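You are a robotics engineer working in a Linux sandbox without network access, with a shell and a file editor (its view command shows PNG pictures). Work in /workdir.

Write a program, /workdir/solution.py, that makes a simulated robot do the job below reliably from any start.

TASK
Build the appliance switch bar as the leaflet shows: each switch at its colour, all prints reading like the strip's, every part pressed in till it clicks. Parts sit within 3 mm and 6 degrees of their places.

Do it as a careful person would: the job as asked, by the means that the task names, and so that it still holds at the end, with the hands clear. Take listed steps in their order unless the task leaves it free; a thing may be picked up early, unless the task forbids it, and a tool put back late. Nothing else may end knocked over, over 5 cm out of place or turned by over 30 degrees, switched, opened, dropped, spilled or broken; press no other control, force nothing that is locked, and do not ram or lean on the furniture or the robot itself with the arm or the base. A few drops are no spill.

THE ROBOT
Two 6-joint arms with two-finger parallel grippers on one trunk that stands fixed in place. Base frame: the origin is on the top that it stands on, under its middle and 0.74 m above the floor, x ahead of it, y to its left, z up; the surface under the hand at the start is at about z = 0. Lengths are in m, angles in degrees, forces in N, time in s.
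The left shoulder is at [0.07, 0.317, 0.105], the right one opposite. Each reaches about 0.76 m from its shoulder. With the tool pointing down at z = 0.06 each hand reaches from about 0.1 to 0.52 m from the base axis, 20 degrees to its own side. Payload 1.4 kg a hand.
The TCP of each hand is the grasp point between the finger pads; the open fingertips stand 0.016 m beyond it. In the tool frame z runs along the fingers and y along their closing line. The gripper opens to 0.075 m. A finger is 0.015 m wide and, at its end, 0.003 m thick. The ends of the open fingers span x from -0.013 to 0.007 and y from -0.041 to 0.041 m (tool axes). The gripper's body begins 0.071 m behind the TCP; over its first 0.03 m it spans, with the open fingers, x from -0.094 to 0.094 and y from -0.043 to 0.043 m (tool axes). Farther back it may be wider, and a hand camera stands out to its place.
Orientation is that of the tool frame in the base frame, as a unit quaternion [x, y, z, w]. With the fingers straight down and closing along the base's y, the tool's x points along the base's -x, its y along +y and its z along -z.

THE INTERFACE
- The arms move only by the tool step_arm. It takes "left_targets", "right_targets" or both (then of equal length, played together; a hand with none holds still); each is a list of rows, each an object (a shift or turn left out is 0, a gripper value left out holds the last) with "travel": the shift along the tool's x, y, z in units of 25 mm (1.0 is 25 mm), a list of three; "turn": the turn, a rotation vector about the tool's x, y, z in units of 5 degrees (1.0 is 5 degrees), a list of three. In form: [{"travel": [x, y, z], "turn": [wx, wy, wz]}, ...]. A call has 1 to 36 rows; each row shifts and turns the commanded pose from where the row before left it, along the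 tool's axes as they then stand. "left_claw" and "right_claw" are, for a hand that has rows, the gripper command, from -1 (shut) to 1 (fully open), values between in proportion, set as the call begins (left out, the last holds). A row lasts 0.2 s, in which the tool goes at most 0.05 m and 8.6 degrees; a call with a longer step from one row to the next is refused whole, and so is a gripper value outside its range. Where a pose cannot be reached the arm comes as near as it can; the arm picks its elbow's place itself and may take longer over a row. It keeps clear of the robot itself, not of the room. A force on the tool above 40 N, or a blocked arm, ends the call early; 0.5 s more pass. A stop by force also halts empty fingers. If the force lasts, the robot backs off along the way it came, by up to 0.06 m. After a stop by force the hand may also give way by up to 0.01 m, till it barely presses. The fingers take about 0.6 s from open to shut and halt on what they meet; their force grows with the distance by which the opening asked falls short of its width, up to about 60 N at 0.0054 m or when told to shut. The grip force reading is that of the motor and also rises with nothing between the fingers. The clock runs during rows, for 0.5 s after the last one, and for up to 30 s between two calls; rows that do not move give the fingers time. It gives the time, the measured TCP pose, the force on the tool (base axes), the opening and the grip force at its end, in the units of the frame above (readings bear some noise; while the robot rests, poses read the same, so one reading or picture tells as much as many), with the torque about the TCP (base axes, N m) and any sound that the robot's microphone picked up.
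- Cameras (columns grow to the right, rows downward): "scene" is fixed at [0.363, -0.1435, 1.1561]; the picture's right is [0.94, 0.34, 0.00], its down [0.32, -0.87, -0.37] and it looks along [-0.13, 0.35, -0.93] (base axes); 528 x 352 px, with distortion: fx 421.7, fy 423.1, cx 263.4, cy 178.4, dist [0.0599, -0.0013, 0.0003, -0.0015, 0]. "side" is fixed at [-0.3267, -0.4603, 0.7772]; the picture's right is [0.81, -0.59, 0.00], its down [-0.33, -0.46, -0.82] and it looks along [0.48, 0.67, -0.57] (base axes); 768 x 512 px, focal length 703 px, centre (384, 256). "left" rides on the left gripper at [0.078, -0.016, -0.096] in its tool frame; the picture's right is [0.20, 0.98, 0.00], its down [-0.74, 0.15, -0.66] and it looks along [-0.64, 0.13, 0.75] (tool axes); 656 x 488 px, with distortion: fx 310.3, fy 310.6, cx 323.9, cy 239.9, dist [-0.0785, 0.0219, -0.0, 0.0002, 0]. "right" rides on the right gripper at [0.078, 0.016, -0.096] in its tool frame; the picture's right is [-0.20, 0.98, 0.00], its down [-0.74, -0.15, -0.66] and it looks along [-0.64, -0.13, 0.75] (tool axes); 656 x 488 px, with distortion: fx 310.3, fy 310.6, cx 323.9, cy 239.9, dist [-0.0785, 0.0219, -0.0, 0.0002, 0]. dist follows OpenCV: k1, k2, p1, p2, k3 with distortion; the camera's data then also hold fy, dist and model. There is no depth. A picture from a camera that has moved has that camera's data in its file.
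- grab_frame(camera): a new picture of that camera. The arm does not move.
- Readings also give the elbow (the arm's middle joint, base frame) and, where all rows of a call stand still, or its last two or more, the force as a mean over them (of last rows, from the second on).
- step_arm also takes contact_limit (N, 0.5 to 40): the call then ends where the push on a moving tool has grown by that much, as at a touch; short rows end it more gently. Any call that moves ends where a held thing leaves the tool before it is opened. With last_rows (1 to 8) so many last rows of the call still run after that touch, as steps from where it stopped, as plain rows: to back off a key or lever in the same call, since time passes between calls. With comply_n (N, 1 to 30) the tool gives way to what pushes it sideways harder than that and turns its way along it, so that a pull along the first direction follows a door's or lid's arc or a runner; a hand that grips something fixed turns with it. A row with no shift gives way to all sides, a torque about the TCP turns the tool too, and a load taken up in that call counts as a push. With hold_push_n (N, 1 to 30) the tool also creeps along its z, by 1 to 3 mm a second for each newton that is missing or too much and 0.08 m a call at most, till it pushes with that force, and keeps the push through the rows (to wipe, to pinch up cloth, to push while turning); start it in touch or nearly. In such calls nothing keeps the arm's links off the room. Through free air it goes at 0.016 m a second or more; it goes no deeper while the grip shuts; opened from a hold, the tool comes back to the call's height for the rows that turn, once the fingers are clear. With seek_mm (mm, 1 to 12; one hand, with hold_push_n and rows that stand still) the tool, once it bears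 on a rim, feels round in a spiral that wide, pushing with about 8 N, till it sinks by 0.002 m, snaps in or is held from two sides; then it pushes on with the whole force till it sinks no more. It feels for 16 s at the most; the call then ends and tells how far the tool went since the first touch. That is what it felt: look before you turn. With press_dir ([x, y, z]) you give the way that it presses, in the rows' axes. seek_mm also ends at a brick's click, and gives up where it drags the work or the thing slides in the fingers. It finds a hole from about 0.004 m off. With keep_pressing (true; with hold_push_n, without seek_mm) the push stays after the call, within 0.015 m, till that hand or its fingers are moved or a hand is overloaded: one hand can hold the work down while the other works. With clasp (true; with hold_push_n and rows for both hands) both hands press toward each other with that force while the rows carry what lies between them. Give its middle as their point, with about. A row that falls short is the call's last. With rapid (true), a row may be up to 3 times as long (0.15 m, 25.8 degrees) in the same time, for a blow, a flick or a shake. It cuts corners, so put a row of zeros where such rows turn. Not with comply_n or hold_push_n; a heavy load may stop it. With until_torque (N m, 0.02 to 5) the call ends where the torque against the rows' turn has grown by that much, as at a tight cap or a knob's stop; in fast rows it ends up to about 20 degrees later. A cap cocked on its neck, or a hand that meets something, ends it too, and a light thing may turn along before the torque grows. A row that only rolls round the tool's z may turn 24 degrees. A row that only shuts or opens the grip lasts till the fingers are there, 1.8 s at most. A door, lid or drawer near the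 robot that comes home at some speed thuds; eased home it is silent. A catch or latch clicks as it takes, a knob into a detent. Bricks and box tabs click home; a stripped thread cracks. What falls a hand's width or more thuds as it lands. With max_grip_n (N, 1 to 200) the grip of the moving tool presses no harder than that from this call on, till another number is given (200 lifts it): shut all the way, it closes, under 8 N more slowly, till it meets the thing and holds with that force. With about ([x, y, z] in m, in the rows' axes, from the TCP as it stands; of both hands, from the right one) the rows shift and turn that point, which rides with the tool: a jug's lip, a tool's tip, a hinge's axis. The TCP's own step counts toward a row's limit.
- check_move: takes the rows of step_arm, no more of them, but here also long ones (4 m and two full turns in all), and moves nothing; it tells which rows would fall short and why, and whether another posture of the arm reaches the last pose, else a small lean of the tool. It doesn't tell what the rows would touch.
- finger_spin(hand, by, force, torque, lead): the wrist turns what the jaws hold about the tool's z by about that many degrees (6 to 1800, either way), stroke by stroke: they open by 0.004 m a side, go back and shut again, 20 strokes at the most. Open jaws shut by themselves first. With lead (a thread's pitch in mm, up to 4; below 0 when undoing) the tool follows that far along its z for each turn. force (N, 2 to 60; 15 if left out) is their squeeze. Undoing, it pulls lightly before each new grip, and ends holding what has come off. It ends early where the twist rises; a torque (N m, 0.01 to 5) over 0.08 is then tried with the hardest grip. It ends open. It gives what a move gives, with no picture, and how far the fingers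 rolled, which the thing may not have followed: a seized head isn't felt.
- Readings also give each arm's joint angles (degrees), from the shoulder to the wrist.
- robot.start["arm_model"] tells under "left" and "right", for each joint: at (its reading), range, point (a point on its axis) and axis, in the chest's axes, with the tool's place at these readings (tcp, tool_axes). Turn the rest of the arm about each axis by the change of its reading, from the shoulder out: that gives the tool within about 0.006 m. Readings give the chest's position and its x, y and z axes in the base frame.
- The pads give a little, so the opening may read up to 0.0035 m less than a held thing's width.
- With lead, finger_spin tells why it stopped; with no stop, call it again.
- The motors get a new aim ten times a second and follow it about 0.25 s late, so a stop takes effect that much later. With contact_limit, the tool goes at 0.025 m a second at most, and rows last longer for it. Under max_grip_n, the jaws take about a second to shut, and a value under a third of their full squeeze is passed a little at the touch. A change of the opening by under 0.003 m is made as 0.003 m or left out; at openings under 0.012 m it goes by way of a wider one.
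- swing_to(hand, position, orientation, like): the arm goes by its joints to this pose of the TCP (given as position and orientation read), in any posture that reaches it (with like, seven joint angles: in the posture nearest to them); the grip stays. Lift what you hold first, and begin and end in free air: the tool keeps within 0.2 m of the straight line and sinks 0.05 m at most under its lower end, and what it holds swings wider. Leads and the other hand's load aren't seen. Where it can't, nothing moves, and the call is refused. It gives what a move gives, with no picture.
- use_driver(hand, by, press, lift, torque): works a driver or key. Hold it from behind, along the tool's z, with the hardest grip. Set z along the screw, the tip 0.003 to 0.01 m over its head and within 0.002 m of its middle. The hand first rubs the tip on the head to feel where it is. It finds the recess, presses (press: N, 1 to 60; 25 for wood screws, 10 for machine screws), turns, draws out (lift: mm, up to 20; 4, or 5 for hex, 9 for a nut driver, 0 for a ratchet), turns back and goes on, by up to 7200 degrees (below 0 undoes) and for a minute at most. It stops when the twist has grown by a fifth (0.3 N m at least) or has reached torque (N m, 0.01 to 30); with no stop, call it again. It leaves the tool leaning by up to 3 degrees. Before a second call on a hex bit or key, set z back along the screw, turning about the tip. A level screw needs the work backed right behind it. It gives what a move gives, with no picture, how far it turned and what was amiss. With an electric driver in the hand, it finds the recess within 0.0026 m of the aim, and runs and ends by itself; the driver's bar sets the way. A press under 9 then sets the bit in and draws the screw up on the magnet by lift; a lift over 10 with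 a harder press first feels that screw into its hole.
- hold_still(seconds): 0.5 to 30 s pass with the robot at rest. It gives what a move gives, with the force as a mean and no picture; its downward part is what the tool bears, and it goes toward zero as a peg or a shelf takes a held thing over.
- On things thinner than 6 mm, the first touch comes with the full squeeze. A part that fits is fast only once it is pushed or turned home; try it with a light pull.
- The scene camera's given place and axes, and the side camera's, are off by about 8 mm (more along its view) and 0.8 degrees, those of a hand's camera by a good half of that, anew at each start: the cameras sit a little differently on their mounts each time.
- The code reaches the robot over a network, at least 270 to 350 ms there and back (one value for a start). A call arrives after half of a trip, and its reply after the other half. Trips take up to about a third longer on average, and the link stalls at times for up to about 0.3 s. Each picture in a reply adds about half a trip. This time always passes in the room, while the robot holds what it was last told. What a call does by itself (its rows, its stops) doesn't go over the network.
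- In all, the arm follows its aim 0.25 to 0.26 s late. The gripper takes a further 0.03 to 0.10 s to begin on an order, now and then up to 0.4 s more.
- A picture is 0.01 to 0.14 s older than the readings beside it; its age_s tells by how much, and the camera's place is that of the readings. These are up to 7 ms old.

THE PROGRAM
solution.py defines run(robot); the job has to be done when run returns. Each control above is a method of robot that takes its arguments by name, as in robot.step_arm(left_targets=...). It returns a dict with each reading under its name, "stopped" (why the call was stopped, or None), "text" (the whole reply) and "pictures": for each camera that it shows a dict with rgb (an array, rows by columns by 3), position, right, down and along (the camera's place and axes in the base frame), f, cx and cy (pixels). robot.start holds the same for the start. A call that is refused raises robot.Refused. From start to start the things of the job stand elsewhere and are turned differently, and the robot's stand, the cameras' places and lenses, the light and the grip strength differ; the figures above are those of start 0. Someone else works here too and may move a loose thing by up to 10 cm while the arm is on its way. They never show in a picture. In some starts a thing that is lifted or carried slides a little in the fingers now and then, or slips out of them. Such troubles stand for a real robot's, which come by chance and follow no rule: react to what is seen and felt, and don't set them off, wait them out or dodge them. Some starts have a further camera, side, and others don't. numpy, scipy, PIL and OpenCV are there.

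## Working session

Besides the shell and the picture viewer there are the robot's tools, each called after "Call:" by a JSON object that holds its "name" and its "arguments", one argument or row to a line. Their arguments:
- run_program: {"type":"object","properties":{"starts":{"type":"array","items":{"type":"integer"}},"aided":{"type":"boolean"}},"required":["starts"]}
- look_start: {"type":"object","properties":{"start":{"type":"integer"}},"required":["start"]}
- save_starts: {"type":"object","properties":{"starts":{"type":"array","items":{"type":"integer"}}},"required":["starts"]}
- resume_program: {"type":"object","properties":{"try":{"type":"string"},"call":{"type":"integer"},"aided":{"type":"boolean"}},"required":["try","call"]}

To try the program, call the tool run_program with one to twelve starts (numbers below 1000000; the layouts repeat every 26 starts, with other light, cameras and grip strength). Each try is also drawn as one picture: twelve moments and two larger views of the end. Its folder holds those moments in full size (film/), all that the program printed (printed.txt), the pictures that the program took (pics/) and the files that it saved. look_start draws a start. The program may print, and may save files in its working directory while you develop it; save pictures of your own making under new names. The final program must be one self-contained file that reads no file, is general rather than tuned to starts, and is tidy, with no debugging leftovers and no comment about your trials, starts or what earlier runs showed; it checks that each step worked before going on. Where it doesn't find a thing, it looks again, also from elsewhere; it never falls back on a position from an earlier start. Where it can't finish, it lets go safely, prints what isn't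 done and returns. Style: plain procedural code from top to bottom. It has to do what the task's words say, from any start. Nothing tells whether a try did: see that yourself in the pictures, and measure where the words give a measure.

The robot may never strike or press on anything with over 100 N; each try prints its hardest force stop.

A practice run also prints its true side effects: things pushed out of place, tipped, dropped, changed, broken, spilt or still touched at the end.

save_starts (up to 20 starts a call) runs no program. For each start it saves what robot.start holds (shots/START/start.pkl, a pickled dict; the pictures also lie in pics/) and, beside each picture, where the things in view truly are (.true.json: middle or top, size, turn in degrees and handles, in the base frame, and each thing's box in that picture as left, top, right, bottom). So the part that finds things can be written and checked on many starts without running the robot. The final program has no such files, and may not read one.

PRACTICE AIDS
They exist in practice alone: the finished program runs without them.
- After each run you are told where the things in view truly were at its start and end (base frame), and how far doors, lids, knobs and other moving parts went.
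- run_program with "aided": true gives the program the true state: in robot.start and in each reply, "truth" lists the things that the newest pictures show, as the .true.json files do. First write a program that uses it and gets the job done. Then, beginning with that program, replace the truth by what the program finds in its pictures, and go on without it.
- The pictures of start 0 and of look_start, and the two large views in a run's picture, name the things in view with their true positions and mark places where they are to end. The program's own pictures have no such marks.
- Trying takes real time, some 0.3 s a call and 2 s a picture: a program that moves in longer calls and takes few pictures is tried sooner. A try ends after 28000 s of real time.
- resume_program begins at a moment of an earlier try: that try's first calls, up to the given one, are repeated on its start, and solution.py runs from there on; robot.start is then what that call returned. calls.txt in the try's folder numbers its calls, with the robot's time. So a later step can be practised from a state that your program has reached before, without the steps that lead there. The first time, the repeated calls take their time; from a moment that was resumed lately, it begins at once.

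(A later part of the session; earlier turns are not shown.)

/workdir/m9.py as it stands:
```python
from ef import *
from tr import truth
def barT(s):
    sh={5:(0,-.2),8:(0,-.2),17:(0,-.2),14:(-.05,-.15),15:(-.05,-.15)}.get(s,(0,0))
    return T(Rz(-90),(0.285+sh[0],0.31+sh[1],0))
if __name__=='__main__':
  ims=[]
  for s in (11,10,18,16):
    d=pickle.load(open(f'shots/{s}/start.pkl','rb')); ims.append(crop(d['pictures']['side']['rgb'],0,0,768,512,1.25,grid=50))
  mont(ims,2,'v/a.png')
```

```bash
cd /workdir; cat src/2_arm.py
```

```text
# ---------------------------------------------------------------- the arms

LIMITS = np.array([(-140, 140), (-86, 116), (4, 173), (-86.5, 86.5), (-86, 86), (-116, 116)])
FRICTION = np.array([0.3, 0.6, 0.5, 0.32, 0.4, 0.32])  # how far each joint trails its command
EFFORT = np.array([1.2, 1.2, 1, 0.8, 0.7, 0.6])
FOLDED = np.array([0, -15, 100, 80, 0, 0.0])
DOWN = turn("y", 180)
# How large an arm's errors may be: joint offsets, sag, stand, tool and link lengths.
ERROR_SIZES = np.r_[1, 1, 1, 3, 1.5, 2.5, 0.5, 0.7, 1.2, 0.3, 0.7, 0.3, 20, 20, 6, 0.6, 0.6, 1.5,
                    1, 1, 1, 0.2, 0.2, 0.2, 1.5, 1.5, 1.5]


def chain(q, longer=(0, 0, 0)):
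    """Upper arm, forearm, wrist and tool in the frame of the arm's foot."""
    upper = turn("z", q[..., 0]) @ shift(20, 0, 0) @ turn("y", q[..., 1])
    fore = upper @ shift(0, 0, 264 + longer[0]) @ turn("y", q[..., 2])
    wrist = fore @ shift(-60, 0, 245 + longer[1]) @ turn("y", q[..., 3])
    tool = wrist @ shift(0, 0, 74 + longer[2]) @ turn("x", q[..., 4]) @ turn("z", q[..., 5]) @ shift(44, 0, 166.2)
    return upper, fore, wrist, tool


def unchain(tool):
    """The joint angles for a pose in the frame of the arm's foot; past reach, the elbow leaves its range."""
    x, y, z = np.moveaxis((tool @ [-44, 0, -166.2, 1])[..., :3], -1, 0)
    swing = np.degrees(np.arctan2(y, x))
    axes = turn("z", -swing) @ tool
    pitch = np.arctan2(axes[..., 0, 2], axes[..., 2, 2]) % (2 * np.pi)
    yaw, roll = -np.arcsin(np.clip(axes[..., 1, 2], -1, 1)), np.arctan2(axes[..., 1, 0], axes[..., 1, 1])
    out, up, fore = np.hypot(x, y) - 20 - 74 * np.sin(pitch), z - 74 * np.cos(pitch), np.hypot(60, 245)
    cosine = (out ** 2 + up ** 2 - 264 ** 2 - fore ** 2) / (2 * 264 * fore)
    bend = np.arccos(np.clip(cosine, -1, 1))
    shoulder = np.arctan2(out, up) - np.arctan2(fore * np.sin(bend), 264 + fore * np.cos(bend))
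    elbow = np.where(cosine < 0.985, bend + np.arctan2(60, 245), 0)
    return np.stack([swing, *np.degrees([shoulder, elbow, pitch - shoulder - elbow, yaw, roll])], -1)


def links(hand, q, errors=None):
    """Where the links truly are, in the bar's frame, when the joints read q."""
    errors = hand.errors if errors is None else errors
    angles = np.radians(np.moveaxis(q, -1, 0))
    upper, fore, pitch = np.cumsum(angles[1:4], 0)
    on_wrist = np.sin(pitch) / 2
    on_elbow = on_wrist + 0.84 * np.sin(fore - 0.24)
    loads = np.stack([on_elbow + 0.88 * np.sin(upper), on_elbow, on_wrist, np.cos(angles[5]),
                      np.sin(angles[4]), np.sin(angles[5])], -1)
    sag = (loads * errors[6:12]) @ np.eye(6)[[1, 2, 3, 3, 4, 4]]
    *arm, tool = (hand.stand @ twist(errors[12:18]) @ link for link in chain(q + errors[:6] + sag, errors[24:]))
    return *arm, tool @ twist(errors[18:24])


def tool_at(hand, q):
    return links(hand, q)[3]


def joints_for(hand, tool):
    """The joint readings that truly bring the tool to this pose."""
    to_foot = inv(hand.stand @ twist(hand.errors[12:18]))
    ideal = unchain(to_foot @ tool)
    q = ideal - hand.errors[:6]
    for _ in range(2):
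        q = q + np.clip(ideal - unchain(to_foot @ tool_at(hand, q)), -3, 3)
    return np.where(ideal[..., 2:3] > 0, q, 999)


def slack(q):
    """Degrees left to the nearest joint limit."""
    return np.minimum(q - LIMITS[:, 0], LIMITS[:, 1] - q).min(-1)


def sensitivity(hand, q):
    """How the tool's pose, in its own axes, changes with each of the arm's errors."""
    nudged = [links(hand, q, hand.errors + step)[3] for step in np.eye(len(ERROR_SIZES)) * 0.01]
    return untwist(inv(tool_at(hand, q)) @ np.array(nudged)).T / 0.01


def learn(hand, q, tool, noise):
    """Kalman update of the arm's errors from a sighting of the tool's true pose."""
    before = hand.errors
    for _ in range(2):
        slope = sensitivity(hand, q)
        gain = hand.doubt @ slope.T @ inv(slope @ hand.doubt @ slope.T + noise)
        hand.errors = before + gain @ (untwist(inv(tool_at(hand, q)) @ tool) + slope @ (hand.errors - before))
    hand.doubt = hand.doubt - gain @ slope @ hand.doubt


def set_up_hand(name):
    side = 1 if name == "left" else -1
    foot = np.add(job.reading["arm_model"][name]["point"][0], job.reading["chest position"]) * 1000
    foot = shift(foot[0], foot[1], job.reading["chest position"][2] * 1000)
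    mount = shift(78, -16 * side, -96.8)
    mount[:3, :3] = Rotation.from_matrix(np.transpose(
        [(0.2025 * side, 0.9793, 0), (-0.7387, 0.153 * side, -0.6565), (-0.643, 0.133 * side, 0.7543)])).as_matrix()
    job.hands[name] = Record(name=name, side=side, foot=foot, stand=foot, mount=mount, errors=0 * ERROR_SIZES,
                             doubt=np.diag(ERROR_SIZES ** 2), calibrated=False, command=None, held=None, grip=None)


def take_reading(reading):
    job.reading = reading
    for hand in job.hands.values():
        hand.read = shift(*np.multiply(reading[hand.name + "_position"], 1000))
        hand.read[:3, :3] = Rotation.from_quat(reading[hand.name + "_orientation"]).as_matrix()
        hand.q = unchain(inv(hand.foot) @ hand.read)
        hand.width = reading[hand.name + "_gripper_width"] * 1000
    return reading


# ---------------------------------------------------------------- keeping clear

# A finger's sections: z, back, front and thickness.
FINGER = np.array([(16, -5, 7.6, 2.8), (-12, -28.5, 7.8, 7.5), (-46, -58, 8, 22), (-62, -75, 9, 25)])


def gripper_solids(width):
    pieces = [taper((b0, f0, 0, t0, z0), (b1, f1, 0, t1, z1))
              for (z0, b0, f0, t0), (z1, b1, f1, t1) in zip(FINGER, FINGER[1:])]
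    finger = np.array(pieces) + (0, width / 2, 0)
    return np.r_[finger, finger * (1, -1, 1), [block(-94, 12, -62, 62, -100, -61)]]


def gripper_balls(hand, width):
    """Balls (x, y, z, radius) in the tool's frame that cover fingers, body and camera."""
    balls = []
    for z in (16, 11, 5, -3, -12, -22, -34, -46, -60):
        back, front, thick = (np.interp(-z, -FINGER[:, 0], FINGER[:, k]) for k in (1, 2, 3))
        section = [(front, 0), (front, thick), (back, 0), (back, thick * 0.6), ((back + front) / 2, thick * 0.8)]
        balls += [(x, side * (width / 2 + y), z, (16 - z) / 30) for x, y in section for side in (-1, 1)]
    balls += [(x, y, -84, 17) for x in (-81, -42, -2) for y in (-45, -15, 15, 45)]
    balls += [(-44, 0, z, 42) for z in (-120, -150, -180)]
    balls += [(*hand.mount[:3, 3] + (4, 0, -5), 23), (45, -10 * hand.side, -108, 14), (15, -5 * hand.side, -112, 14)]
    return np.array(balls)


def arm_solids(hand, q):
    """Foot, upper arm, forearm and wrist."""
    upper, fore, wrist, _ = links(hand, q)
    foot = hand.stand @ twist(hand.errors[12:18])
    return [carry(foot, block(-38, 38, -102, 102, -105, -100)), *carry(foot, np.array(drum(46, -105, -45, 3))),
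            carry(foot @ turn("z", q[0]), block(-40, 58, -42, 42, -45, 40)), carry(upper, block(-34, 34, -36, 36, 0, 305)),
            carry(fore, block(-95, 35, -40, 40, -35, 280)), carry(wrist, block(-105, 40, -45, 45, -40, 180))]


def surroundings(hand, but=None):
    """All solids that the hand could meet, except one part and its own arm."""
    other = job.hands["right" if hand.name == "left" else "left"]
    mast = carry(hand.stand @ inv(hand.foot), block(-48, 48, -48, 48, 0, 800))
    solids = [*BAR.solids, *RACK, *FURNITURE, mast, *arm_solids(other, other.q),
              carry(tool_at(other, other.q), block(-100, 105, -70, 70, -130, 25))]
    for part in job.parts:
        if part is not but and part is not hand.held:
            solids += list(carry(part.pose, SHAPES[part.kind].hull))
    return solids


def clearance(hand, q, planes, width, load=None):
    """For each posture, the least gap from the hand (with the load's points) and arm to everything else."""
    upper, fore, wrist, tool = links(hand, q)
    balls = gripper_balls(hand, width)
    if load is not None:
        balls = np.r_[balls, np.c_[load, np.zeros(len(load))]]
    hand_points = carry(tool, balls[:, :3])
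    arm_points = [carry(wrist, [(0, 0, 0), (-50, 0, 35), (-68, 0, 74)]), carry(fore, [(-60, 0, z) for z in (40, 110, 180)]),
                  carry(upper, [(0, 0, 264)])]
    points = np.concatenate([hand_points, *arm_points], 1)
    radii = np.r_[balls[:, 3], 45, 42, 46, 45, 42, 42, 55]
    gaps = np.minimum(distance(planes, points.reshape(-1, 3)).reshape(len(q), -1), points[..., 2]) - radii
    to_own_arm = []
    for frame, low, high, radius in ((upper, 0, 264, 48), (hand.stand @ twist(hand.errors[12:18]), -105, 0, 52)):
        local = hand_points @ frame[..., :3, :3] + inv(frame)[..., None, :3, 3]
        local[..., 2] -= np.clip(local[..., 2], low, high)
        to_own_arm.append((norm(local, axis=2) - radius - balls[:, 3]).min(1))
    return np.minimum(gaps.min(1), np.min(to_own_arm, 0))


def load_points(hand):
    return None if hand.held is None else carry(hand.grip, SHAPES[hand.held.kind].skin)


# ---------------------------------------------------------------- moving

def claw_for(width):
    return float(np.clip(width / 37.5 - 1, -1, 1))


def anchor(hand):
    """Makes the commanded pose known, which it is not at the start or after a stop."""
    if hand.command is None:
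        hand.aim, hand.lean = np.clip(hand.q, LIMITS[:, 0], LIMITS[:, 1]), np.zeros(6)
        command = hand.foot @ chain(hand.aim)[3]
        take_reading(job.robot.swing_to(hand=hand.name, position=(command[:3, 3] / 1000).tolist(),
                                        orientation=Rotation.from_matrix(command[:3, :3]).as_quat().tolist()))
        hand.command = command


def step(hand, rows, claw=None, **options):
    options[hand.name + "_targets"] = [{"travel": (row[:3] / 25).tolist(), "turn": (row[3:] / 5).tolist()} for row in rows]
    if claw is not None:
        options[hand.name + "_claw"] = claw
    reading = take_reading(job.robot.step_arm(**options))
    if reading["stopped"] or "hold_push_n" in options:
        hand.command = None
    return reading


def follow(hand, postures, pace=1.0, claw=None):
    """Moves the joints through the postures, leading each by its friction and easing in and out."""
    anchor(hand)
    commands = [hand.command]
    for q in postures:
        start = hand.aim + hand.lean * FRICTION
        hand.lean = np.where(np.abs(q - hand.aim) > 0.04, np.sign(q - hand.aim), hand.lean)
        hand.aim = q
        path = hand.foot @ chain(np.linspace(start, q + hand.lean * FRICTION, 9))[3]
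        pieces = untwist(inv(path[:-1]) @ path[1:])
        length = 8 * max(norm(pieces[:, :3], axis=1).max() / (46 * pace), norm(pieces[:, 3:], axis=1).max() / 8)
        share = np.r_[0.5, np.ones(int(np.ceil(length)) - 1), 0.35, 0.15] if length > 0.5 else np.ones(1)
        share = (np.cumsum(share) / share.sum())[:, None]
        commands += list(hand.foot @ chain(start + share * (q + hand.lean * FRICTION - start))[3])
    hand.command = commands[-1]
    rows = untwist(inv(commands[:-1]) @ np.array(commands[1:]))
    for first in range(0, len(rows), 36):
        reading = step(hand, rows[first:first + 36], claw)
        if reading["stopped"]:
            raise Trouble("the arm was stopped: %s" % reading["stopped"])


def glide(hand, tool, pace=0.5, claw=None):
    """A short straight move of the tool."""
    anchor(hand)
    start = tool_at(hand, hand.aim)
    way = untwist(inv(start) @ tool)
    pieces = int(norm(way[:3]) // 35) + 1
    postures = joints_for(hand, start @ twist(np.outer(np.arange(1, pieces + 1) / pieces, way)))
    if slack(postures).min() < -4:
        raise Trouble("a pose is out of reach")
    follow(hand, np.clip(postures, LIMITS[:, 0] - 0.8, LIMITS[:, 1] + 0.8), pace, claw)


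def nudge(hand, point, offset):
    """Shifts a point of the tool by a small offset, using the joints that follow small steps best."""
    joints = [1, 3, 4]
    tools = tool_at(hand, hand.aim + np.r_[np.zeros((1, 6)), np.eye(6)[joints] * 0.01])
    slope = (carry(tools[1:], [point])[:, 0] - carry(tools[0], point)).T / 0.01
    change = np.linalg.solve(slope.T @ slope + 0.05 * np.eye(3), slope.T @ offset)
    change[np.abs(change) * norm(slope, axis=0) < (0.5, 0.15, 0.15)] = 0
    q = hand.aim.copy()
    q[joints] += np.clip(change, -2, 2)
    follow(hand, [np.clip(q, LIMITS[:, 0] - 0.8, LIMITS[:, 1] + 0.8)])


def settle(hand, tool, within):
    """Trims the tool's position by the readings."""
    for _ in range(3):
        offset = tool[:3, 3] - tool_at(hand, hand.q)[:3, 3]
        if norm(offset) < within or norm(offset) > 7:
            break
        nudge(hand, (0, 0, 0), offset)
    return norm(tool[:3, 3] - tool_at(hand, hand.q)[:3, 3])


def travel(hand, goal, width=None):
    """Goes to a posture by the shortest clear way over up to two stops."""
    anchor(hand)
    planes, load = faces(surroundings(hand)), load_points(hand)
    widest = hand.width if width is None else max(width, hand.width)
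    ends = np.array([hand.aim, goal])
    tools = tool_at(hand, ends)
    room = clearance(hand, ends, planes, widest, load)
    lifted = joints_for(hand, np.concatenate([raised(tools, height) for height in (25, 55, 90)]))
    folded = np.where([1, 0, 0, 0, 0, 1], ends, FOLDED)
    stops = np.r_[lifted, folded, (ends + folded) / 2, [(ends.mean(0) + folded.mean(0) * share) / (1 + share) for share in (0.3, 1)]]
    stops = np.r_[stops, stops[job.random.integers(6, len(stops), 24)] + job.random.normal(0, 14, (24, 6))]
    stops = np.r_[ends, stops[slack(stops) > 0]]
    checked = {}

    def clear(a, b, margin):
        if (a, b) not in checked:
            q = np.linspace(stops[a], stops[b], int(norm((stops[a] - stops[b]) * EFFORT) / 2.5) + 3)
            away = norm(tool_at(hand, q)[:, None, :3, 3] - tools[:, :3, 3], axis=2)
            checked[a, b] = clearance(hand, q, planes, widest, load), (room - 1.5 + away / 5).min(1)
        gap, allowed = checked[a, b]
        return (gap >= np.minimum(allowed, margin)).all()

    between = range(2, len(stops))
    routes = [(0, 1)] + [(0, a, 1) for a in between] + [(0, a, b, 1) for a in between for b in between if a != b]
    routes.sort(key=lambda route: (norm(np.diff(stops[list(route)], axis=0) * EFFORT, axis=1) + 10).sum())
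    for margin in (16, 8):
        for route in routes:
            legs = list(zip(route, route[1:]))
            if all(clear(a, b, margin) for a, b in [legs[0], legs[-1]] + legs):
                return follow(hand, stops[list(route[1:])], claw=None if width is None else claw_for(width))
    raise Trouble("no clear way for the arm")
```

```bash
cd /workdir; cat src/3_vision.py
```

```text
# ---------------------------------------------------------------- fitting shapes to pictures

def make_view(picture, camera=None):
    """An undistorted picture with its camera's pose and maps of its edges by direction."""
    lens = np.array([(picture["f"], 0, picture["cx"]), (0, picture.get("fy", picture["f"]), picture["cy"]), (0, 0, 1)])
    size = picture["rgb"].shape[1::-1]
    maps = cv2.initUndistortRectifyMap(lens, np.array(picture.get("dist", np.zeros(5)), float), None, lens, size, cv2.CV_32F)
    rgb = cv2.remap(picture["rgb"].astype(np.float32), *maps, cv2.INTER_CUBIC, borderMode=cv2.BORDER_REPLICATE)
    rgb = cv2.GaussianBlur(np.clip(rgb, 0, 255), (0, 0), 0.6)
    if camera is None:
        camera = shift(*np.multiply(picture["position"], 1000))
        camera[:3, :3] = Rotation.from_matrix(np.transpose([picture[k] for k in ("right", "down", "along")])).as_matrix()
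    return Record(rgb=rgb, lens=lens, size=np.array(size), camera=camera, screens=[], edge_maps={})


def edge_maps(view, blur):
    if 0 not in view.edge_maps:
        soft = cv2.GaussianBlur(np.sqrt(view.rgb + 8), (0, 0), 0.7)
        dx, dy = (cv2.Sobel(soft, cv2.CV_32F, k, 1 - k, scale=1 / 8) for k in (1, 0))
        xx, xy, yy = ((a * b).sum(2) for a, b in ((dx, dx), (dx, dy), (dy, dy)))
        strength, angle = (xx + yy) / (xx + yy + 0.12), np.arctan2(2 * xy, xx - yy)
        view.edge_maps[0] = [strength * np.maximum(np.cos(angle - np.float32(k * np.pi / 4)), 0) ** 2 for k in range(8)]
    if blur not in view.edge_maps:
        kernel = cv2.getStructuringElement(cv2.MORPH_ELLIPSE, (blur | 1, blur | 1))
        maps = np.array([cv2.GaussianBlur(cv2.dilate(one, kernel), (0, 0), blur / 2) for one in view.edge_maps[0]])
        maps -= 0.6 * maps.mean(0)
        maps[:, [0, -1]] = maps[:, :, [0, -1]] = 0
        view.edge_maps[blur] = maps
    return view.edge_maps[blur]


def project(view, points, pose=np.eye(4)):
    seen = carry(inv(view.camera) @ pose, points) @ view.lens.T
    return seen[..., :2] / np.maximum(seen[..., 2:], 1e-3)


def in_frame(view, pixels, border):
    return ((pixels > border) & (pixels < view.size - 1 - border)).all(-1)


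def colours_at(view, pixels):
    pixels = np.atleast_3d(pixels.astype(np.float32)).reshape(len(pixels), -1, 2)
    return cv2.remap(view.rgb, pixels, None, cv2.INTER_LINEAR, borderMode=cv2.BORDER_REPLICATE)


def visible_edges(view, shape, pose, screens=None):
    """The shape's edge points that can be seen, with the edges' normals in the picture."""
    pixels = project(view, shape.points, pose)
    along = project(view, shape.points + shape.directions, pose) - pixels
    length = norm(along, axis=1)
    shown = in_frame(view, pixels, 4) & (length > 0.15)
    if shape.planes is not None:
        shown[shown] = ~hidden(shape.planes, shape.points[shown], (inv(pose) @ view.camera)[:3, 3])
    if screens is not None:
        shown[shown] = ~hidden(screens, carry(pose, shape.points[shown]), view.camera[:3, 3])
    return shape.points[shown], along[shown, ::-1] * (-1, 1) / length[shown, None]


def rate(view, shape, poses, blur, screens=None, most=160):
    """How well each of some like poses of the shape lies on the picture's edges."""
    points, normals = visible_edges(view, shape, poses[0], screens)
    if len(points) < 12:
        return np.zeros(len(poses))
    every = len(points) // most + 1
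    layer = np.round(np.arctan2(normals[::every, 1], normals[::every, 0]) * 8 / np.pi).astype(int) % 8
    x, y = np.moveaxis(np.clip(project(view, points[::every], poses) + 0.5, 0, view.size - 1).astype(int), -1, 0)
    return edge_maps(view, blur)[layer, y, x].mean(1)


def edge_offsets(view, pixels, normals, reach):
    """How far along its normal the picture has an edge for each pixel, and how far to trust it."""
    steps = np.arange(-reach - 2.0, reach + 3)
    across = pixels[:, None] + steps[:, None] * normals[:, None]
    profile = sum(colours_at(view, across + k * normals[:, None, ::-1] * (-1, 1)) for k in (-2, 0, 2)) / 3
    slope = norm(profile[:, 2:] - profile[:, :-2], axis=2) / 2
    middle = slope[:, 1:-1]
    contrast = middle / np.sqrt(profile[:, 2:-2].mean(2) / 128 + 0.15)
    peaks = (middle >= slope[:, :-2]) & (middle > slope[:, 2:]) & (contrast > 4.5)
    merit = peaks * np.sqrt(contrast) * np.exp(-(steps[2:-2] / reach) ** 2)
    row, best = np.arange(len(pixels)), merit.argmax(1)
    a, b, c = (slope[row, best + k] for k in range(3))
    trust = peaks[row, best] * np.minimum(1, contrast[row, best] / 16)
    return np.where(trust > 0, steps[best + 2] + 0.5 * (a - c) / np.minimum(a - 2 * b + c, -1e-6), 0), trust


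def align(view, shape, pose, pivot, doubt, screens=None, move=np.zeros(6), reaches=(6, 4, 3, 2, 2)):
    """Moves the shape about the pivot, within the doubt, till its edges lie on the picture's."""
    local, prior = inv(pivot) @ pose, np.diag(1 / np.square(doubt))
    for reach in reaches:
        points, normals = visible_edges(view, shape, pivot @ twist(move) @ local, screens)
        if len(points) < 12:
            return Record(pose=pose, score=0, count=0)
        pixels = project(view, points, pivot @ twist(move) @ local)
        offsets, trust = edge_offsets(view, pixels, normals, reach)
        nudged = project(view, points, pivot @ twist(move + np.eye(6) * 0.01) @ local)
        slope = ((nudged - pixels) * normals).sum(2).T / 0.01
        change = np.zeros(6)
        for _ in range(4):
            misses = offsets - slope @ change
            weights = trust / (1 + (misses * 4 / reach) ** 2) ** 2 * 4 / reach ** 2
            knowledge = slope.T @ (slope * weights[:, None])
            change = np.linalg.solve(knowledge + prior, slope.T @ (weights * offsets) - prior @ move)
        move = move + change
    hits = (trust > 0) & (np.abs(misses) < 0.8)
    return Record(pose=pivot @ twist(move) @ local, score=hits.mean(), count=len(points), move=move, knowledge=knowledge)


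def fit(view, shape, pose, pivot, doubt, screens=None, enough=0.7, tries=3):
    """Like align, but if that fails it searches the whole doubt from coarse to fine."""
    doubt = np.array(doubt, float)
    best = align(view, shape, pose, pivot, doubt, screens)
    for _ in range(tries):
        if best.score >= enough:
            break
        moves = np.zeros((1, 6))
        for blur, share in ((9, 1), (5, 0.4), (3, 0.15)):
            moves = np.r_[moves, moves[job.random.integers(len(moves), size=2500)] + job.random.normal(size=(2500, 6)) * doubt * share]
            moves = moves[np.argsort(-rate(view, shape, pivot @ twist(moves) @ inv(pivot) @ pose, blur, screens))[:12]]
        for move in moves[[0, 5]]:
            best = max(best, align(view, shape, pose, pivot, doubt, screens, move), key=lambda result: result.score)
    return best


def calibrate_mount(hand, view):
    """Finds where the camera sits on the gripper from the edges of the fingers."""
    edges = []
    for side, corners in ((-1, [(7.44, 2.83, 15.96), (6.8, 0, 15.96), (7.57, 7.74, -11.82), (7.62, 21.11, -44),
                                (-4.98, -0.4, 14.61), (-45.9, 2.05, -32)]),
                          (1, [(7.77, 2.69, 15.7), (6.78, 0, 15.7), (8.08, 7.29, -11.96), (8.21, 22.11, -48),
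                               (-4.59, -0.38, 14.54), (-45.5, 1.83, -32)])):
        corners = (np.array(corners) + (0, hand.width / 2, 0)) * (1, side * hand.side, 1)
        edges += list(corners[[(0, 2), (2, 3), (0, 1), (4, 5)], :])
    points, directions = spread_along(edges, 1)
    fingers = Record(points=points, directions=directions, planes=None)
    view.camera = hand.mount
    result = fit(view, fingers, np.eye(4), shift(*hand.mount[:3, 3]), (5, 5, 5, 0.3, 0.3, 0.3), enough=0.9)
    if result.score > 0.6:
        hand.mount = inv(result.pose) @ hand.mount
    return result.score > 0.6


def built_shape():
    """The bar with all that has been fitted to it so far."""
    pieces = [(BAR, np.eye(4))] + [(SHAPES[part.kind], part.pose) for part in job.parts if part.fitted and part.kind != "grommet"]
    return Record(points=np.concatenate([carry(pose, shape.points) for shape, pose in pieces]),
                  directions=np.concatenate([shape.directions @ pose[:3, :3].T for shape, pose in pieces]),
                  planes=faces(np.concatenate([carry(pose, shape.solids) for shape, pose in pieces])))


def look(hand):
    """A picture from the hand, placed by the bar where that is in sight, else by the arm's model."""
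    picture = job.robot.grab_frame(camera=hand.name)["pictures"][hand.name]
    tool = tool_at(hand, hand.q)
    view = make_view(picture, tool @ hand.mount)
    gripper = list(gripper_solids(hand.width))
    held = [] if hand.held is None else list(carry(hand.grip, SHAPES[hand.held.kind].solids))
    screens = faces([*carry(tool, np.array(gripper + held)), *arm_solids(hand, hand.q)[:-2], *FURNITURE])
    slope = sensitivity(hand, hand.q)
    floor = np.array([0.45, 0.45, 0.45, 0.17, 0.17, 0.17])
    doubt = np.sqrt(np.diag(slope @ hand.doubt @ slope.T) + 4 * floor ** 2)
    bar = built_shape()
    view.placed = False
    if len(visible_edges(view, bar, np.eye(4), screens)[0]) > 70:
        result = fit(view, bar, np.eye(4), tool, doubt, screens, 0.65, 2 if hand.calibrated else 10)
        view.placed = result.score > (0.5 if hand.calibrated else 0.62) and result.count > 70
        if view.placed:
            tool = inv(result.pose) @ tool
            learn(hand, hand.q, tool, np.diag(floor ** 2) + 4 * inv(result.knowledge + np.eye(6) * 1e-3))
    view.hand, view.tool, view.camera = hand, tool, tool @ hand.mount
    view.bias = inv(tool) @ tool_at(hand, hand.q)
    view.screens = [*carry(tool, np.array(gripper)), *arm_solids(hand, hand.q)[:-2]]
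    view.doubt = np.where(view.placed, floor * 2, doubt)
    return view


def search_bar(view):
    """Likely poses of the bar on the bench, in the frame that the view's camera is given in."""
    places = lattice(np.arange(120, 460, 6), np.arange(-150, 520, 6))
    places = places[np.argsort(norm(places - places.mean(0), axis=1))]
    blur = 3 if view.camera[2, 3] > 600 else 9
    board = np.r_[lattice((-150, -138, 138, 150), (-30, 0, 30), [18]), lattice(np.arange(-120, 121, 40), [45], [18])]
    guesses = []
    for angle in np.arange(-126, -53, 4):
        poses = shift(*places.T, 0) @ turn("z", angle)
        poses = poses[in_frame(view, project(view, poses[:, :3, 3]), 20)]
        if len(poses):
            red, green, _ = np.moveaxis(colours_at(view, project(view, board, poses)), -1, 0)
            scores = rate(view, BAR, poses, blur) * (red > 1.13 * green).mean(1)
            guesses += [(scores[k], poses[k]) for k in np.argsort(-scores)[:40:10]]
    guesses.sort(key=lambda guess: -guess[0])
    doubt = (8, 8, 8, 1, 1, 3) if blur == 3 else (15, 15, 12, 4, 4, 4)
    results = [fit(view, BAR, pose, pose, doubt, tries=int(blur > 3)) for score, pose in guesses[:12] if score > 0.6 * guesses[0][0]]
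    return max(results, key=lambda result: result.score, default=Record(score=0))


# ---------------------------------------------------------------- recognising the parts

def hue_name(colours):
    """The rocker colour of each pixel, or "" where it is too pale or too dark for one."""
    hue, saturation, value = cv2.cvtColor(np.float32(colours).reshape(-1, 1, 3) / 255, cv2.COLOR_RGB2HSV)[:, 0].T
    names = np.select([(hue < 16) | (hue > 330), (hue > 36) & (hue < 66) & (saturation > 0.66),
                       (hue > 105) & (hue < 170), (hue > 195) & (hue < 250)], ["red", "yellow", "green", "blue"], "")
    return np.where((saturation > 0.48) & (value > 0.13), names, "")


def commonest_hue(colours, share):
    names = hue_name(colours)
    best = max(("red", "yellow", "green", "blue"), key=lambda name: (names == name).sum())
    return best if (names == best).mean() > share else "fuse"


def read_module(view, part, screens):
    """Reads a module's colour and which way its print runs, if this view shows them better than before."""
    eye = (inv(part.pose) @ view.camera)[:3, 3]
    scale = (view.lens[0, 0] / norm(eye)) ** 2
    face = lattice(np.arange(-7.5, 8), np.arange(-12.5, 13), [FLANGE + 1.5])
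    sides = np.r_[lattice([-9.6, 9.6], np.arange(-12.5, 13), [FLANGE + 1.7]), lattice(np.arange(-7.5, 8), [-14.3, 14.3], [FLANGE + 1.7])]
    facing = np.r_[np.full(len(face), eye[2] - FLANGE), 2 * np.where(np.abs(sides[:, 0]) > 9, np.sign(sides[:, 0]) * eye[0],
                                                                     np.sign(sides[:, 1]) * eye[1])] / norm(eye)
    points = np.r_[face, sides]
    pixels = project(view, points, part.pose)
    shown = (facing > 0.25) & in_frame(view, pixels, 2) & ~hidden(SHAPES["module"].planes, points, eye, 0.6)
    shown &= ~hidden(screens, carry(part.pose, points), view.camera[:3, 3], 1)
    area = facing[shown].sum() * scale
    if area > max(25, 0.7 * part.colour_seen):
        part.kind, part.colour_seen = commonest_hue(colours_at(view, pixels[shown]), 0.35), area
    if shown[:len(face)].mean() > 0.9 and facing[0] > 0.5 and scale > 1.8:
        top = FLANGE + (0.25 if part.kind == "fuse" else 3)
        patch = lattice(np.arange(-7.5, 7.6, 0.5), np.arange(-12.5, 12.6, 0.5), [top])
        grey = colours_at(view, project(view, patch, part.pose)).mean(2).reshape(31, 51)
        ink = np.abs(grey - np.median(grey))[np.r_[2:9, 22:29]].mean(0)
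        upper, lower = np.sort(ink[30:])[-6:].mean(), np.sort(ink[:21])[-6:].mean()
        if max(upper, lower) > 1.6 * min(upper, lower):
            part.pose, part.print_seen = part.pose @ turn("z", 0 if upper > lower else 180), True


def screens_for(view, part=None):
    others = [carry(other.pose, SHAPES[other.kind].solids) for other in job.parts if other is not part]
    return faces([*view.screens, *BAR.solids, *FURNITURE, *(solid for solids in others for solid in solids)])


def is_bench(colours):
    """The bench is a pale green."""
    red, green, blue = np.moveaxis(np.log(colours + 6), -1, 0)
    greenness = green - (red + blue) / 2
    return (greenness > 0.075) & (greenness < 0.5) & (red - green < 0.04)


def looks_right(view, kind, pose, screens):
    """Whether the place that the part would cover has the part's colour rather than the bench's."""
    points = SHAPES[kind].points * 0.7
    points = points[in_frame(view, project(view, points, pose), 2) & ~hidden(screens, carry(pose, points), view.camera[:3, 3])]
    if len(points) < 10:
        return False
    colours = colours_at(view, project(view, points, pose))[:, 0]
    dark = np.median(colours.mean(1)) / np.median(view.rgb[::8, ::8].max(2)[:30])
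    return is_bench(colours).mean() < 0.3 and (dark < 0.62 if kind == "grommet" else dark > 0.3 or kind in ("grid", "plate"))


def refit(view, part, leeway=(2.5, 2.5, 1, 1, 1, 4)):
    """Looks for the part close to where it was. Gives True, False, or None if that place is out of sight."""
    shape, screens = SHAPES[part.kind], screens_for(view, part)
    whole = (~hidden(shape.planes, shape.points, (inv(part.pose) @ view.camera)[:3, 3])).sum()
    if len(visible_edges(view, shape, part.pose, screens)[0]) < whole * (0.3 if part.kind in ("grid", "plate") else 0.65):
        return None
    result = fit(view, shape, part.pose, shift(*part.pose[:3, 3]), np.hypot(leeway, view.doubt), screens, 0.68, 2)
    if result.score < 0.52 or not looks_right(view, part.kind, result.pose, screens):
        return False
    part.pose, part.score = result.pose, result.score
    if part.kind in MODULES:
        read_module(view, part, screens)
    return True


def new_part(kind, pose, score):
    return Record(kind=kind, pose=pose, score=score, fitted=False, colour_seen=0, print_seen=False, failures=0)


def identify(view, place):
    """The module or grommet that lies about this place, or None."""
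    screens = screens_for(view)
    offsets = lattice(np.arange(-18, 19, 3), np.arange(-18, 19, 3))
    offsets = offsets[np.argsort(norm(offsets, axis=1))] + place
    blur = 3 if norm(view.camera[:3, 3] - (*place, 0)) > 230 else 5
    guesses = []
    for kind, rests in (("module", MODULE_RESTS), ("grommet", GROMMET_RESTS)):
        for rest in rests:
            lying = abs(rest[2, 2]) < 0.9
            middle = shift(*-carry(rest, (0, 0, -5 * (kind == "module")))[:2], 0) @ rest
            found = []
            for angle in range(0, 360 if lying else 180 if kind == "module" else 1, 10):
                poses = shift(*offsets.T, 0) @ turn("z", angle) @ middle
                scores = rate(view, SHAPES[kind], poses, blur, most=70)
                found.append((scores.max(), poses[scores.argmax()]))
            found.sort(key=lambda guess: -guess[0])
            guesses += [(kind, pose) for _, pose in found[:5 if rest is ON_SIDE else 2]]
    best = None
    for kind, pose in guesses:
        result = align(view, SHAPES[kind], pose, shift(*pose[:3, 3]), np.hypot((4, 4, 1, 1, 1, 8), view.doubt), screens)
        if result.score > (0.55 if best is None else best.score) and result.count > 30 and looks_right(view, kind, result.pose, screens):
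            best = new_part(kind, result.pose, result.score)
    if best is not None and best.kind == "module":
        read_module(view, best, screens)
    return best


def in_plain_sight(view, points):
    rays = view.camera[:3, 3] - points
    return (in_frame(view, project(view, points), 22) & (norm(rays, axis=1) < 400) & (rays[:, 2] > 0.55 * norm(rays, axis=1))
            & ~hidden(faces(view.screens), points, view.camera[:3, 3], 7))


def notice(view):
    """Brings the list of loose parts up to date with what this view shows."""
    for part in [part for part in job.parts if not part.fitted and part is not view.hand.held]:
        if in_plain_sight(view, part.pose[None, :3, 3])[0] and refit(view, part) is False and part.kind not in ("grid", "plate"):
            job.parts = [other for other in job.parts if other is not part]
    pixels = lattice(np.arange(3, view.size[0], 4), np.arange(3, view.size[1], 4))
    pixels = pixels[~is_bench(colours_at(view, pixels)[:, 0])]
    rays = np.c_[pixels, np.ones(len(pixels))] @ (view.camera[:3, :3] @ inv(view.lens)).T
    eye = view.camera[:3, 3]
    rays = rays[rays[:, 2] < -0.5 * norm(rays, axis=1)]
    points = eye + rays * (12 - eye[2]) / rays[:, 2:]
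    points = points[(points[:, :2] > BENCH[::2]).all(1) & (points[:, :2] < BENCH[1::2]).all(1) & (norm(points - eye, axis=1) < 420)]
    known = faces([*view.screens, *surroundings(view.hand)])
    on_bench = eye + (points - eye) * (eye[2] - 1) / (eye[2] - 12)
    points = points[~hidden(known, on_bench, eye, 3)]
    for _ in range(8):
        if len(points) < 8:
            break
        areas = (4 * norm(points - eye, axis=1) / view.lens[0, 0]) ** 2
        near = norm(points[::3, None] - points, axis=2) < 20
        if (near @ areas).max() < 130:
            break
        place = points[near[(near @ areas).argmax()]].mean(0)
        part = identify(view, place[:2])
        if part is not None and all(norm(part.pose[:3, 3] - other.pose[:3, 3]) > 18 for other in job.parts):
            job.parts.append(part)
            points = points[~hidden(faces(carry(part.pose, SHAPES[part.kind].hull)), points, eye, 4)]
        points = points[norm(points - place, axis=1) > 22]
```

```bash
cd /workdir; cat src/4_search.py dev.py x1.py t1.py
```

```text
# ---------------------------------------------------------------- looking round

def park(hand, swing):
    """Folds the arm where it is, then swings it aside."""
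    anchor(hand)
    folded = np.where([1, 0, 0, 0, 0, 0], hand.aim, FOLDED)
    follow(hand, [np.r_[folded[:5], hand.aim[5]], np.r_[swing, folded[1:]]])


def make_room_for(hand):
    other = job.hands["right" if hand.name == "left" else "left"]
    aside = np.r_[75 if other.name == "left" else 0, FOLDED[1:]]
    if np.abs(other.q - aside).max() > 5:
        travel(other, aside)


def viewpoints(hand, target, ranges, margin=20):
    """Clear postures from which the hand's camera sees a point, the nearest first."""
    angle, tilt, reach = lattice(np.arange(0, 360, 15), (-25, -12, 0, 12, 25), ranges).T
    sight = np.outer(reach, (-0.33, 0.05 * hand.side, 0.94)) + hand.mount[:3, 3]
    q = joints_for(hand, shift(*target) @ turn("z", angle) @ turn("y", tilt) @ DOWN @ shift(*-sight.T))
    q = q[slack(q) > 1]
    if len(q):
        planes = faces(surroundings(hand))
        q = q[clearance(hand, q, planes, 75, load_points(hand)) > margin]
        eyes = (tool_at(hand, q) @ hand.mount)[:, :3, 3]
        q = q[[not hidden(planes, [np.add(target, (0, 0, 20))], eye)[0] for eye in eyes]]
    return q[np.argsort(norm((q - hand.q) * EFFORT, axis=1))]


def find_bar():
    """Finds the bar roughly, and with that where the arms stand in its frame."""
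    hand = job.hands["left"]
    for swing in (None, -10, -45, 25):
        if swing is None:
            view = make_view(job.robot.grab_frame(camera="scene")["pictures"]["scene"])
        else:
            follow(hand, [np.array([swing, -25, 115, 85, 0, 0.0])])
            view = make_view(job.robot.grab_frame(camera="left")["pictures"]["left"], hand.read @ hand.mount)
        result = search_bar(view)
        if result.score > 0.4:
            level = shift(*result.pose[:2, 3], 0) @ turn("z", np.degrees(np.arctan2(result.pose[1, 0], result.pose[0, 0])))
            for each in job.hands.values():
                each.stand, each.errors, each.doubt = inv(level) @ each.foot, 0 * ERROR_SIZES, np.diag(ERROR_SIZES ** 2)
                # The tool itself is nearly where it is read, whatever the joints' offsets.
                q = np.array([0, 15, 100, 65, 0, 0.0])
                learn(each, q, tool_at(each, q), np.diag(np.square([14, 14, 5, 30, 30, 30])))
            if calibrate_arm(hand):
                return
    raise Trouble("the bar was not found")


def calibrate_arm(hand):
    """Looks at the bar from unlike postures."""
    make_room_for(hand)
    nearest = np.clip(hand.stand[0, 3], -70, 100)
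    tried, sights = [], 0
    for _ in range(8):
        q = viewpoints(hand, (nearest + (job.random.uniform(-50, 50) if sights else 0), 0, 40), (190, 230), 25 if sights else 45)
        if len(q):
            novelty = np.min([norm(q - old, axis=1) for old in tried], 0) if tried else -norm(q[:, 4:], axis=1)
            tried.append(q[np.argmax(np.minimum(novelty, 70) - 0.2 * norm(q - hand.q, axis=1))])
            travel(hand, tried[-1])
            sights += look(hand).placed
            hand.calibrated = sights >= 2
        if sights == 4:
            break
    return hand.calibrated


def explore(found, around=None):
    """Looks over the bench, or the part of it round a place, till found() holds."""
    cells = lattice(np.arange(BENCH[0] + 20, BENCH[1] - 20, 30), np.arange(BENCH[2] + 50, BENCH[3] - 10, 30), [20])
    if around is not None:
        cells = cells[norm(cells[:, :2] - around[:2], axis=1) < 130]
    for hand in job.hands.values():
        cells = cells[distance(faces([*BAR.solids, *arm_solids(hand, hand.q)[:5]]), cells) > 8]
    for hand, reach in zip(job.hands.values(), (570, 520)):
        for _ in range(20):
            mine = norm(cells[:, :2] - hand.stand[:2, 3], axis=1) < reach
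            if found() or not mine.any():
                break
            if not hand.calibrated and not calibrate_arm(hand):
                break
            make_room_for(hand)
            first = np.argmin(np.where(mine, norm(cells - tool_at(hand, hand.q)[:3, 3], axis=1), np.inf))
            target = cells[mine & (norm(cells - cells[first], axis=1) < 150)].mean(0)
            choices = viewpoints(hand, target, (240, 280))[:60]
            if not len(choices):
                choices = viewpoints(hand, cells[first], (180, 240, 300))[:60]
            if len(choices):
                gripper = gripper_solids(hand.width)
                gains = [in_plain_sight(Record(camera=tool @ hand.mount, lens=hand.lens, size=hand.size, screens=carry(tool, gripper)), cells).sum()
                         for tool in tool_at(hand, choices)]
                travel(hand, choices[np.argmax(gains / (150 + norm((choices - hand.q) * EFFORT, axis=1)))])
                view = look(hand)
                notice(view)
                seen = in_plain_sight(view, cells) & ~hidden(faces([*BAR.solids, *FURNITURE]), cells, view.camera[:3, 3])
            else:
                seen = np.zeros(len(cells), bool)
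            cells = cells[~seen & ((np.arange(len(cells)) != first) | (seen.sum() > 3))]
    return found()


def get_ready(robot):
    job.robot, job.reading = robot, robot.start
    for name in ("left", "right"):
        set_up_hand(name)
    take_reading(robot.start)
    for hand in job.hands.values():
        view = make_view(robot.start["pictures"][hand.name])
        hand.lens, hand.size = view.lens, view.size
        known = calibrate_mount(hand, view)
        park(hand, 75 if hand.name == "left" else 0)
        if not known:
            calibrate_mount(hand, make_view(robot.grab_frame(camera=hand.name)["pictures"][hand.name]))
    find_bar()
    job.parts += [new_part("grid", shift(-155, 135, 12.5), 0), new_part("plate", shift(155, 135, 12), 0)]


# ==== development hooks (not part of the final program)
import pickle as _pk, time as _tm, traceback as _tb, copy as _cp, atexit as _ax
np.set_printoptions(suppress=True, linewidth=200, precision=1)
_LOG = []; _TXT = open('dev.txt', 'w'); _N = [0]
def dbg(*a):
    print('[%d %.0fs v%d]' % (_N[0], job.reading['time'] if job.reading else 0, len(_LOG) - 1), *a, file=_TXT, flush=True)
class _Spy:
    def __init__(s, r): s._r = r; s.start = r.start; s.Refused = r.Refused
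    def __getattr__(s, k):
        def f(**kw):
            _N[0] += 1; r = getattr(s._r, k)(**kw)
            if k == 'grab_frame': s.pic = r['pictures'][kw['camera']]
            else:
                known = ('time', 'left_', 'right_', 'chest', 'left joints', 'right joints')
                extra = [l for l in r['text'].split('\n') if l and not l.startswith(known)]
                if extra or r['stopped']: dbg('  REPLY', k, r['stopped'], '|', extra, [x for x in r if not x.startswith(known) and x not in ('text', 'stopped', 'pictures')])
            return r
        return f
_look = look
def look(hand):
    v = _look(hand); p = dict(job.robot.pic); p['rgb'] = cv2.imencode('.png', p['rgb'])[1]
    _LOG.append(dict(pic=p, tool=v.tool, camera=v.camera, placed=v.placed, doubt=v.doubt, screens=v.screens, hand=_cp.copy(hand), hands={k: _cp.copy(h) for k, h in job.hands.items()},
                     parts=[_cp.copy(x) for x in job.parts], held=[x is hand.held for x in job.parts], call=_N[0], bias=v.bias))
    dbg('look', hand.name, 'at', v.tool[:3, 3], 'q', hand.q.round(), 'placed' if v.placed else 'doubt %s' % v.doubt, 'bias', untwist(v.bias))
    return v
def _parts():
    for p in job.parts: dbg('   part', p.kind, p.pose[:3, 3], 'z', p.pose[:3, 2], 'y', p.pose[:3, 1], 'score %.2f' % p.score, 'col %d' % p.colour_seen, p.print_seen, 'FITTED' if p.fitted else '')
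_run = run
def run(robot):
    t = _tm.time()
    try: _run(_Spy(robot))
    except Exception:
        dbg(_tb.format_exc()); print(_tb.format_exc()[-500:])
    finally:
        _parts(); dbg('real time %.0f cpu %.0f' % (_tm.time() - t, _tm.process_time())); _pk.dump(_LOG, open('views.pkl', 'wb'))
def run(robot):
    get_ready(robot)
    dbg(job.hands['left'].errors, job.hands['left'].stand[:3,3])
    explore(lambda: len(job.parts)>=12)
    dbg(job.hands['left'].errors)
    print(len(job.parts), sorted(p.kind for p in job.parts))
import pickle,time,glob
exec(''.join(open(f).read() for f in sorted(glob.glob('src/[1-4]*.py'))))
np.set_printoptions(suppress=True,linewidth=200,precision=2)
from m9 import barT
import m4
for s in range(26):
    d=pickle.load(open(f'shots/{s}/start.pkl','rb')); job.reading=d
    for n in ('left','right'): set_up_hand(n)
    take_reading(d); o=[]
    for k,h in enumerate(job.hands.values()):
        t=time.time(); ok=calibrate_mount(h,make_view(d['pictures'][h.name])); M=m4.FM[5+2*s+k].copy(); M[:3,3]*=1000
        o.append((ok,untwist(M@h.mount)[:3].round(1).tolist()))
    t=time.time(); r=search_bar(make_view(d['pictures']['scene'])); B=barT(s); B[:3,3]*=1000
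    print(s,o,round(r.score,2),untwist(inv(B)@r.pose),round(time.time()-t,1))
```

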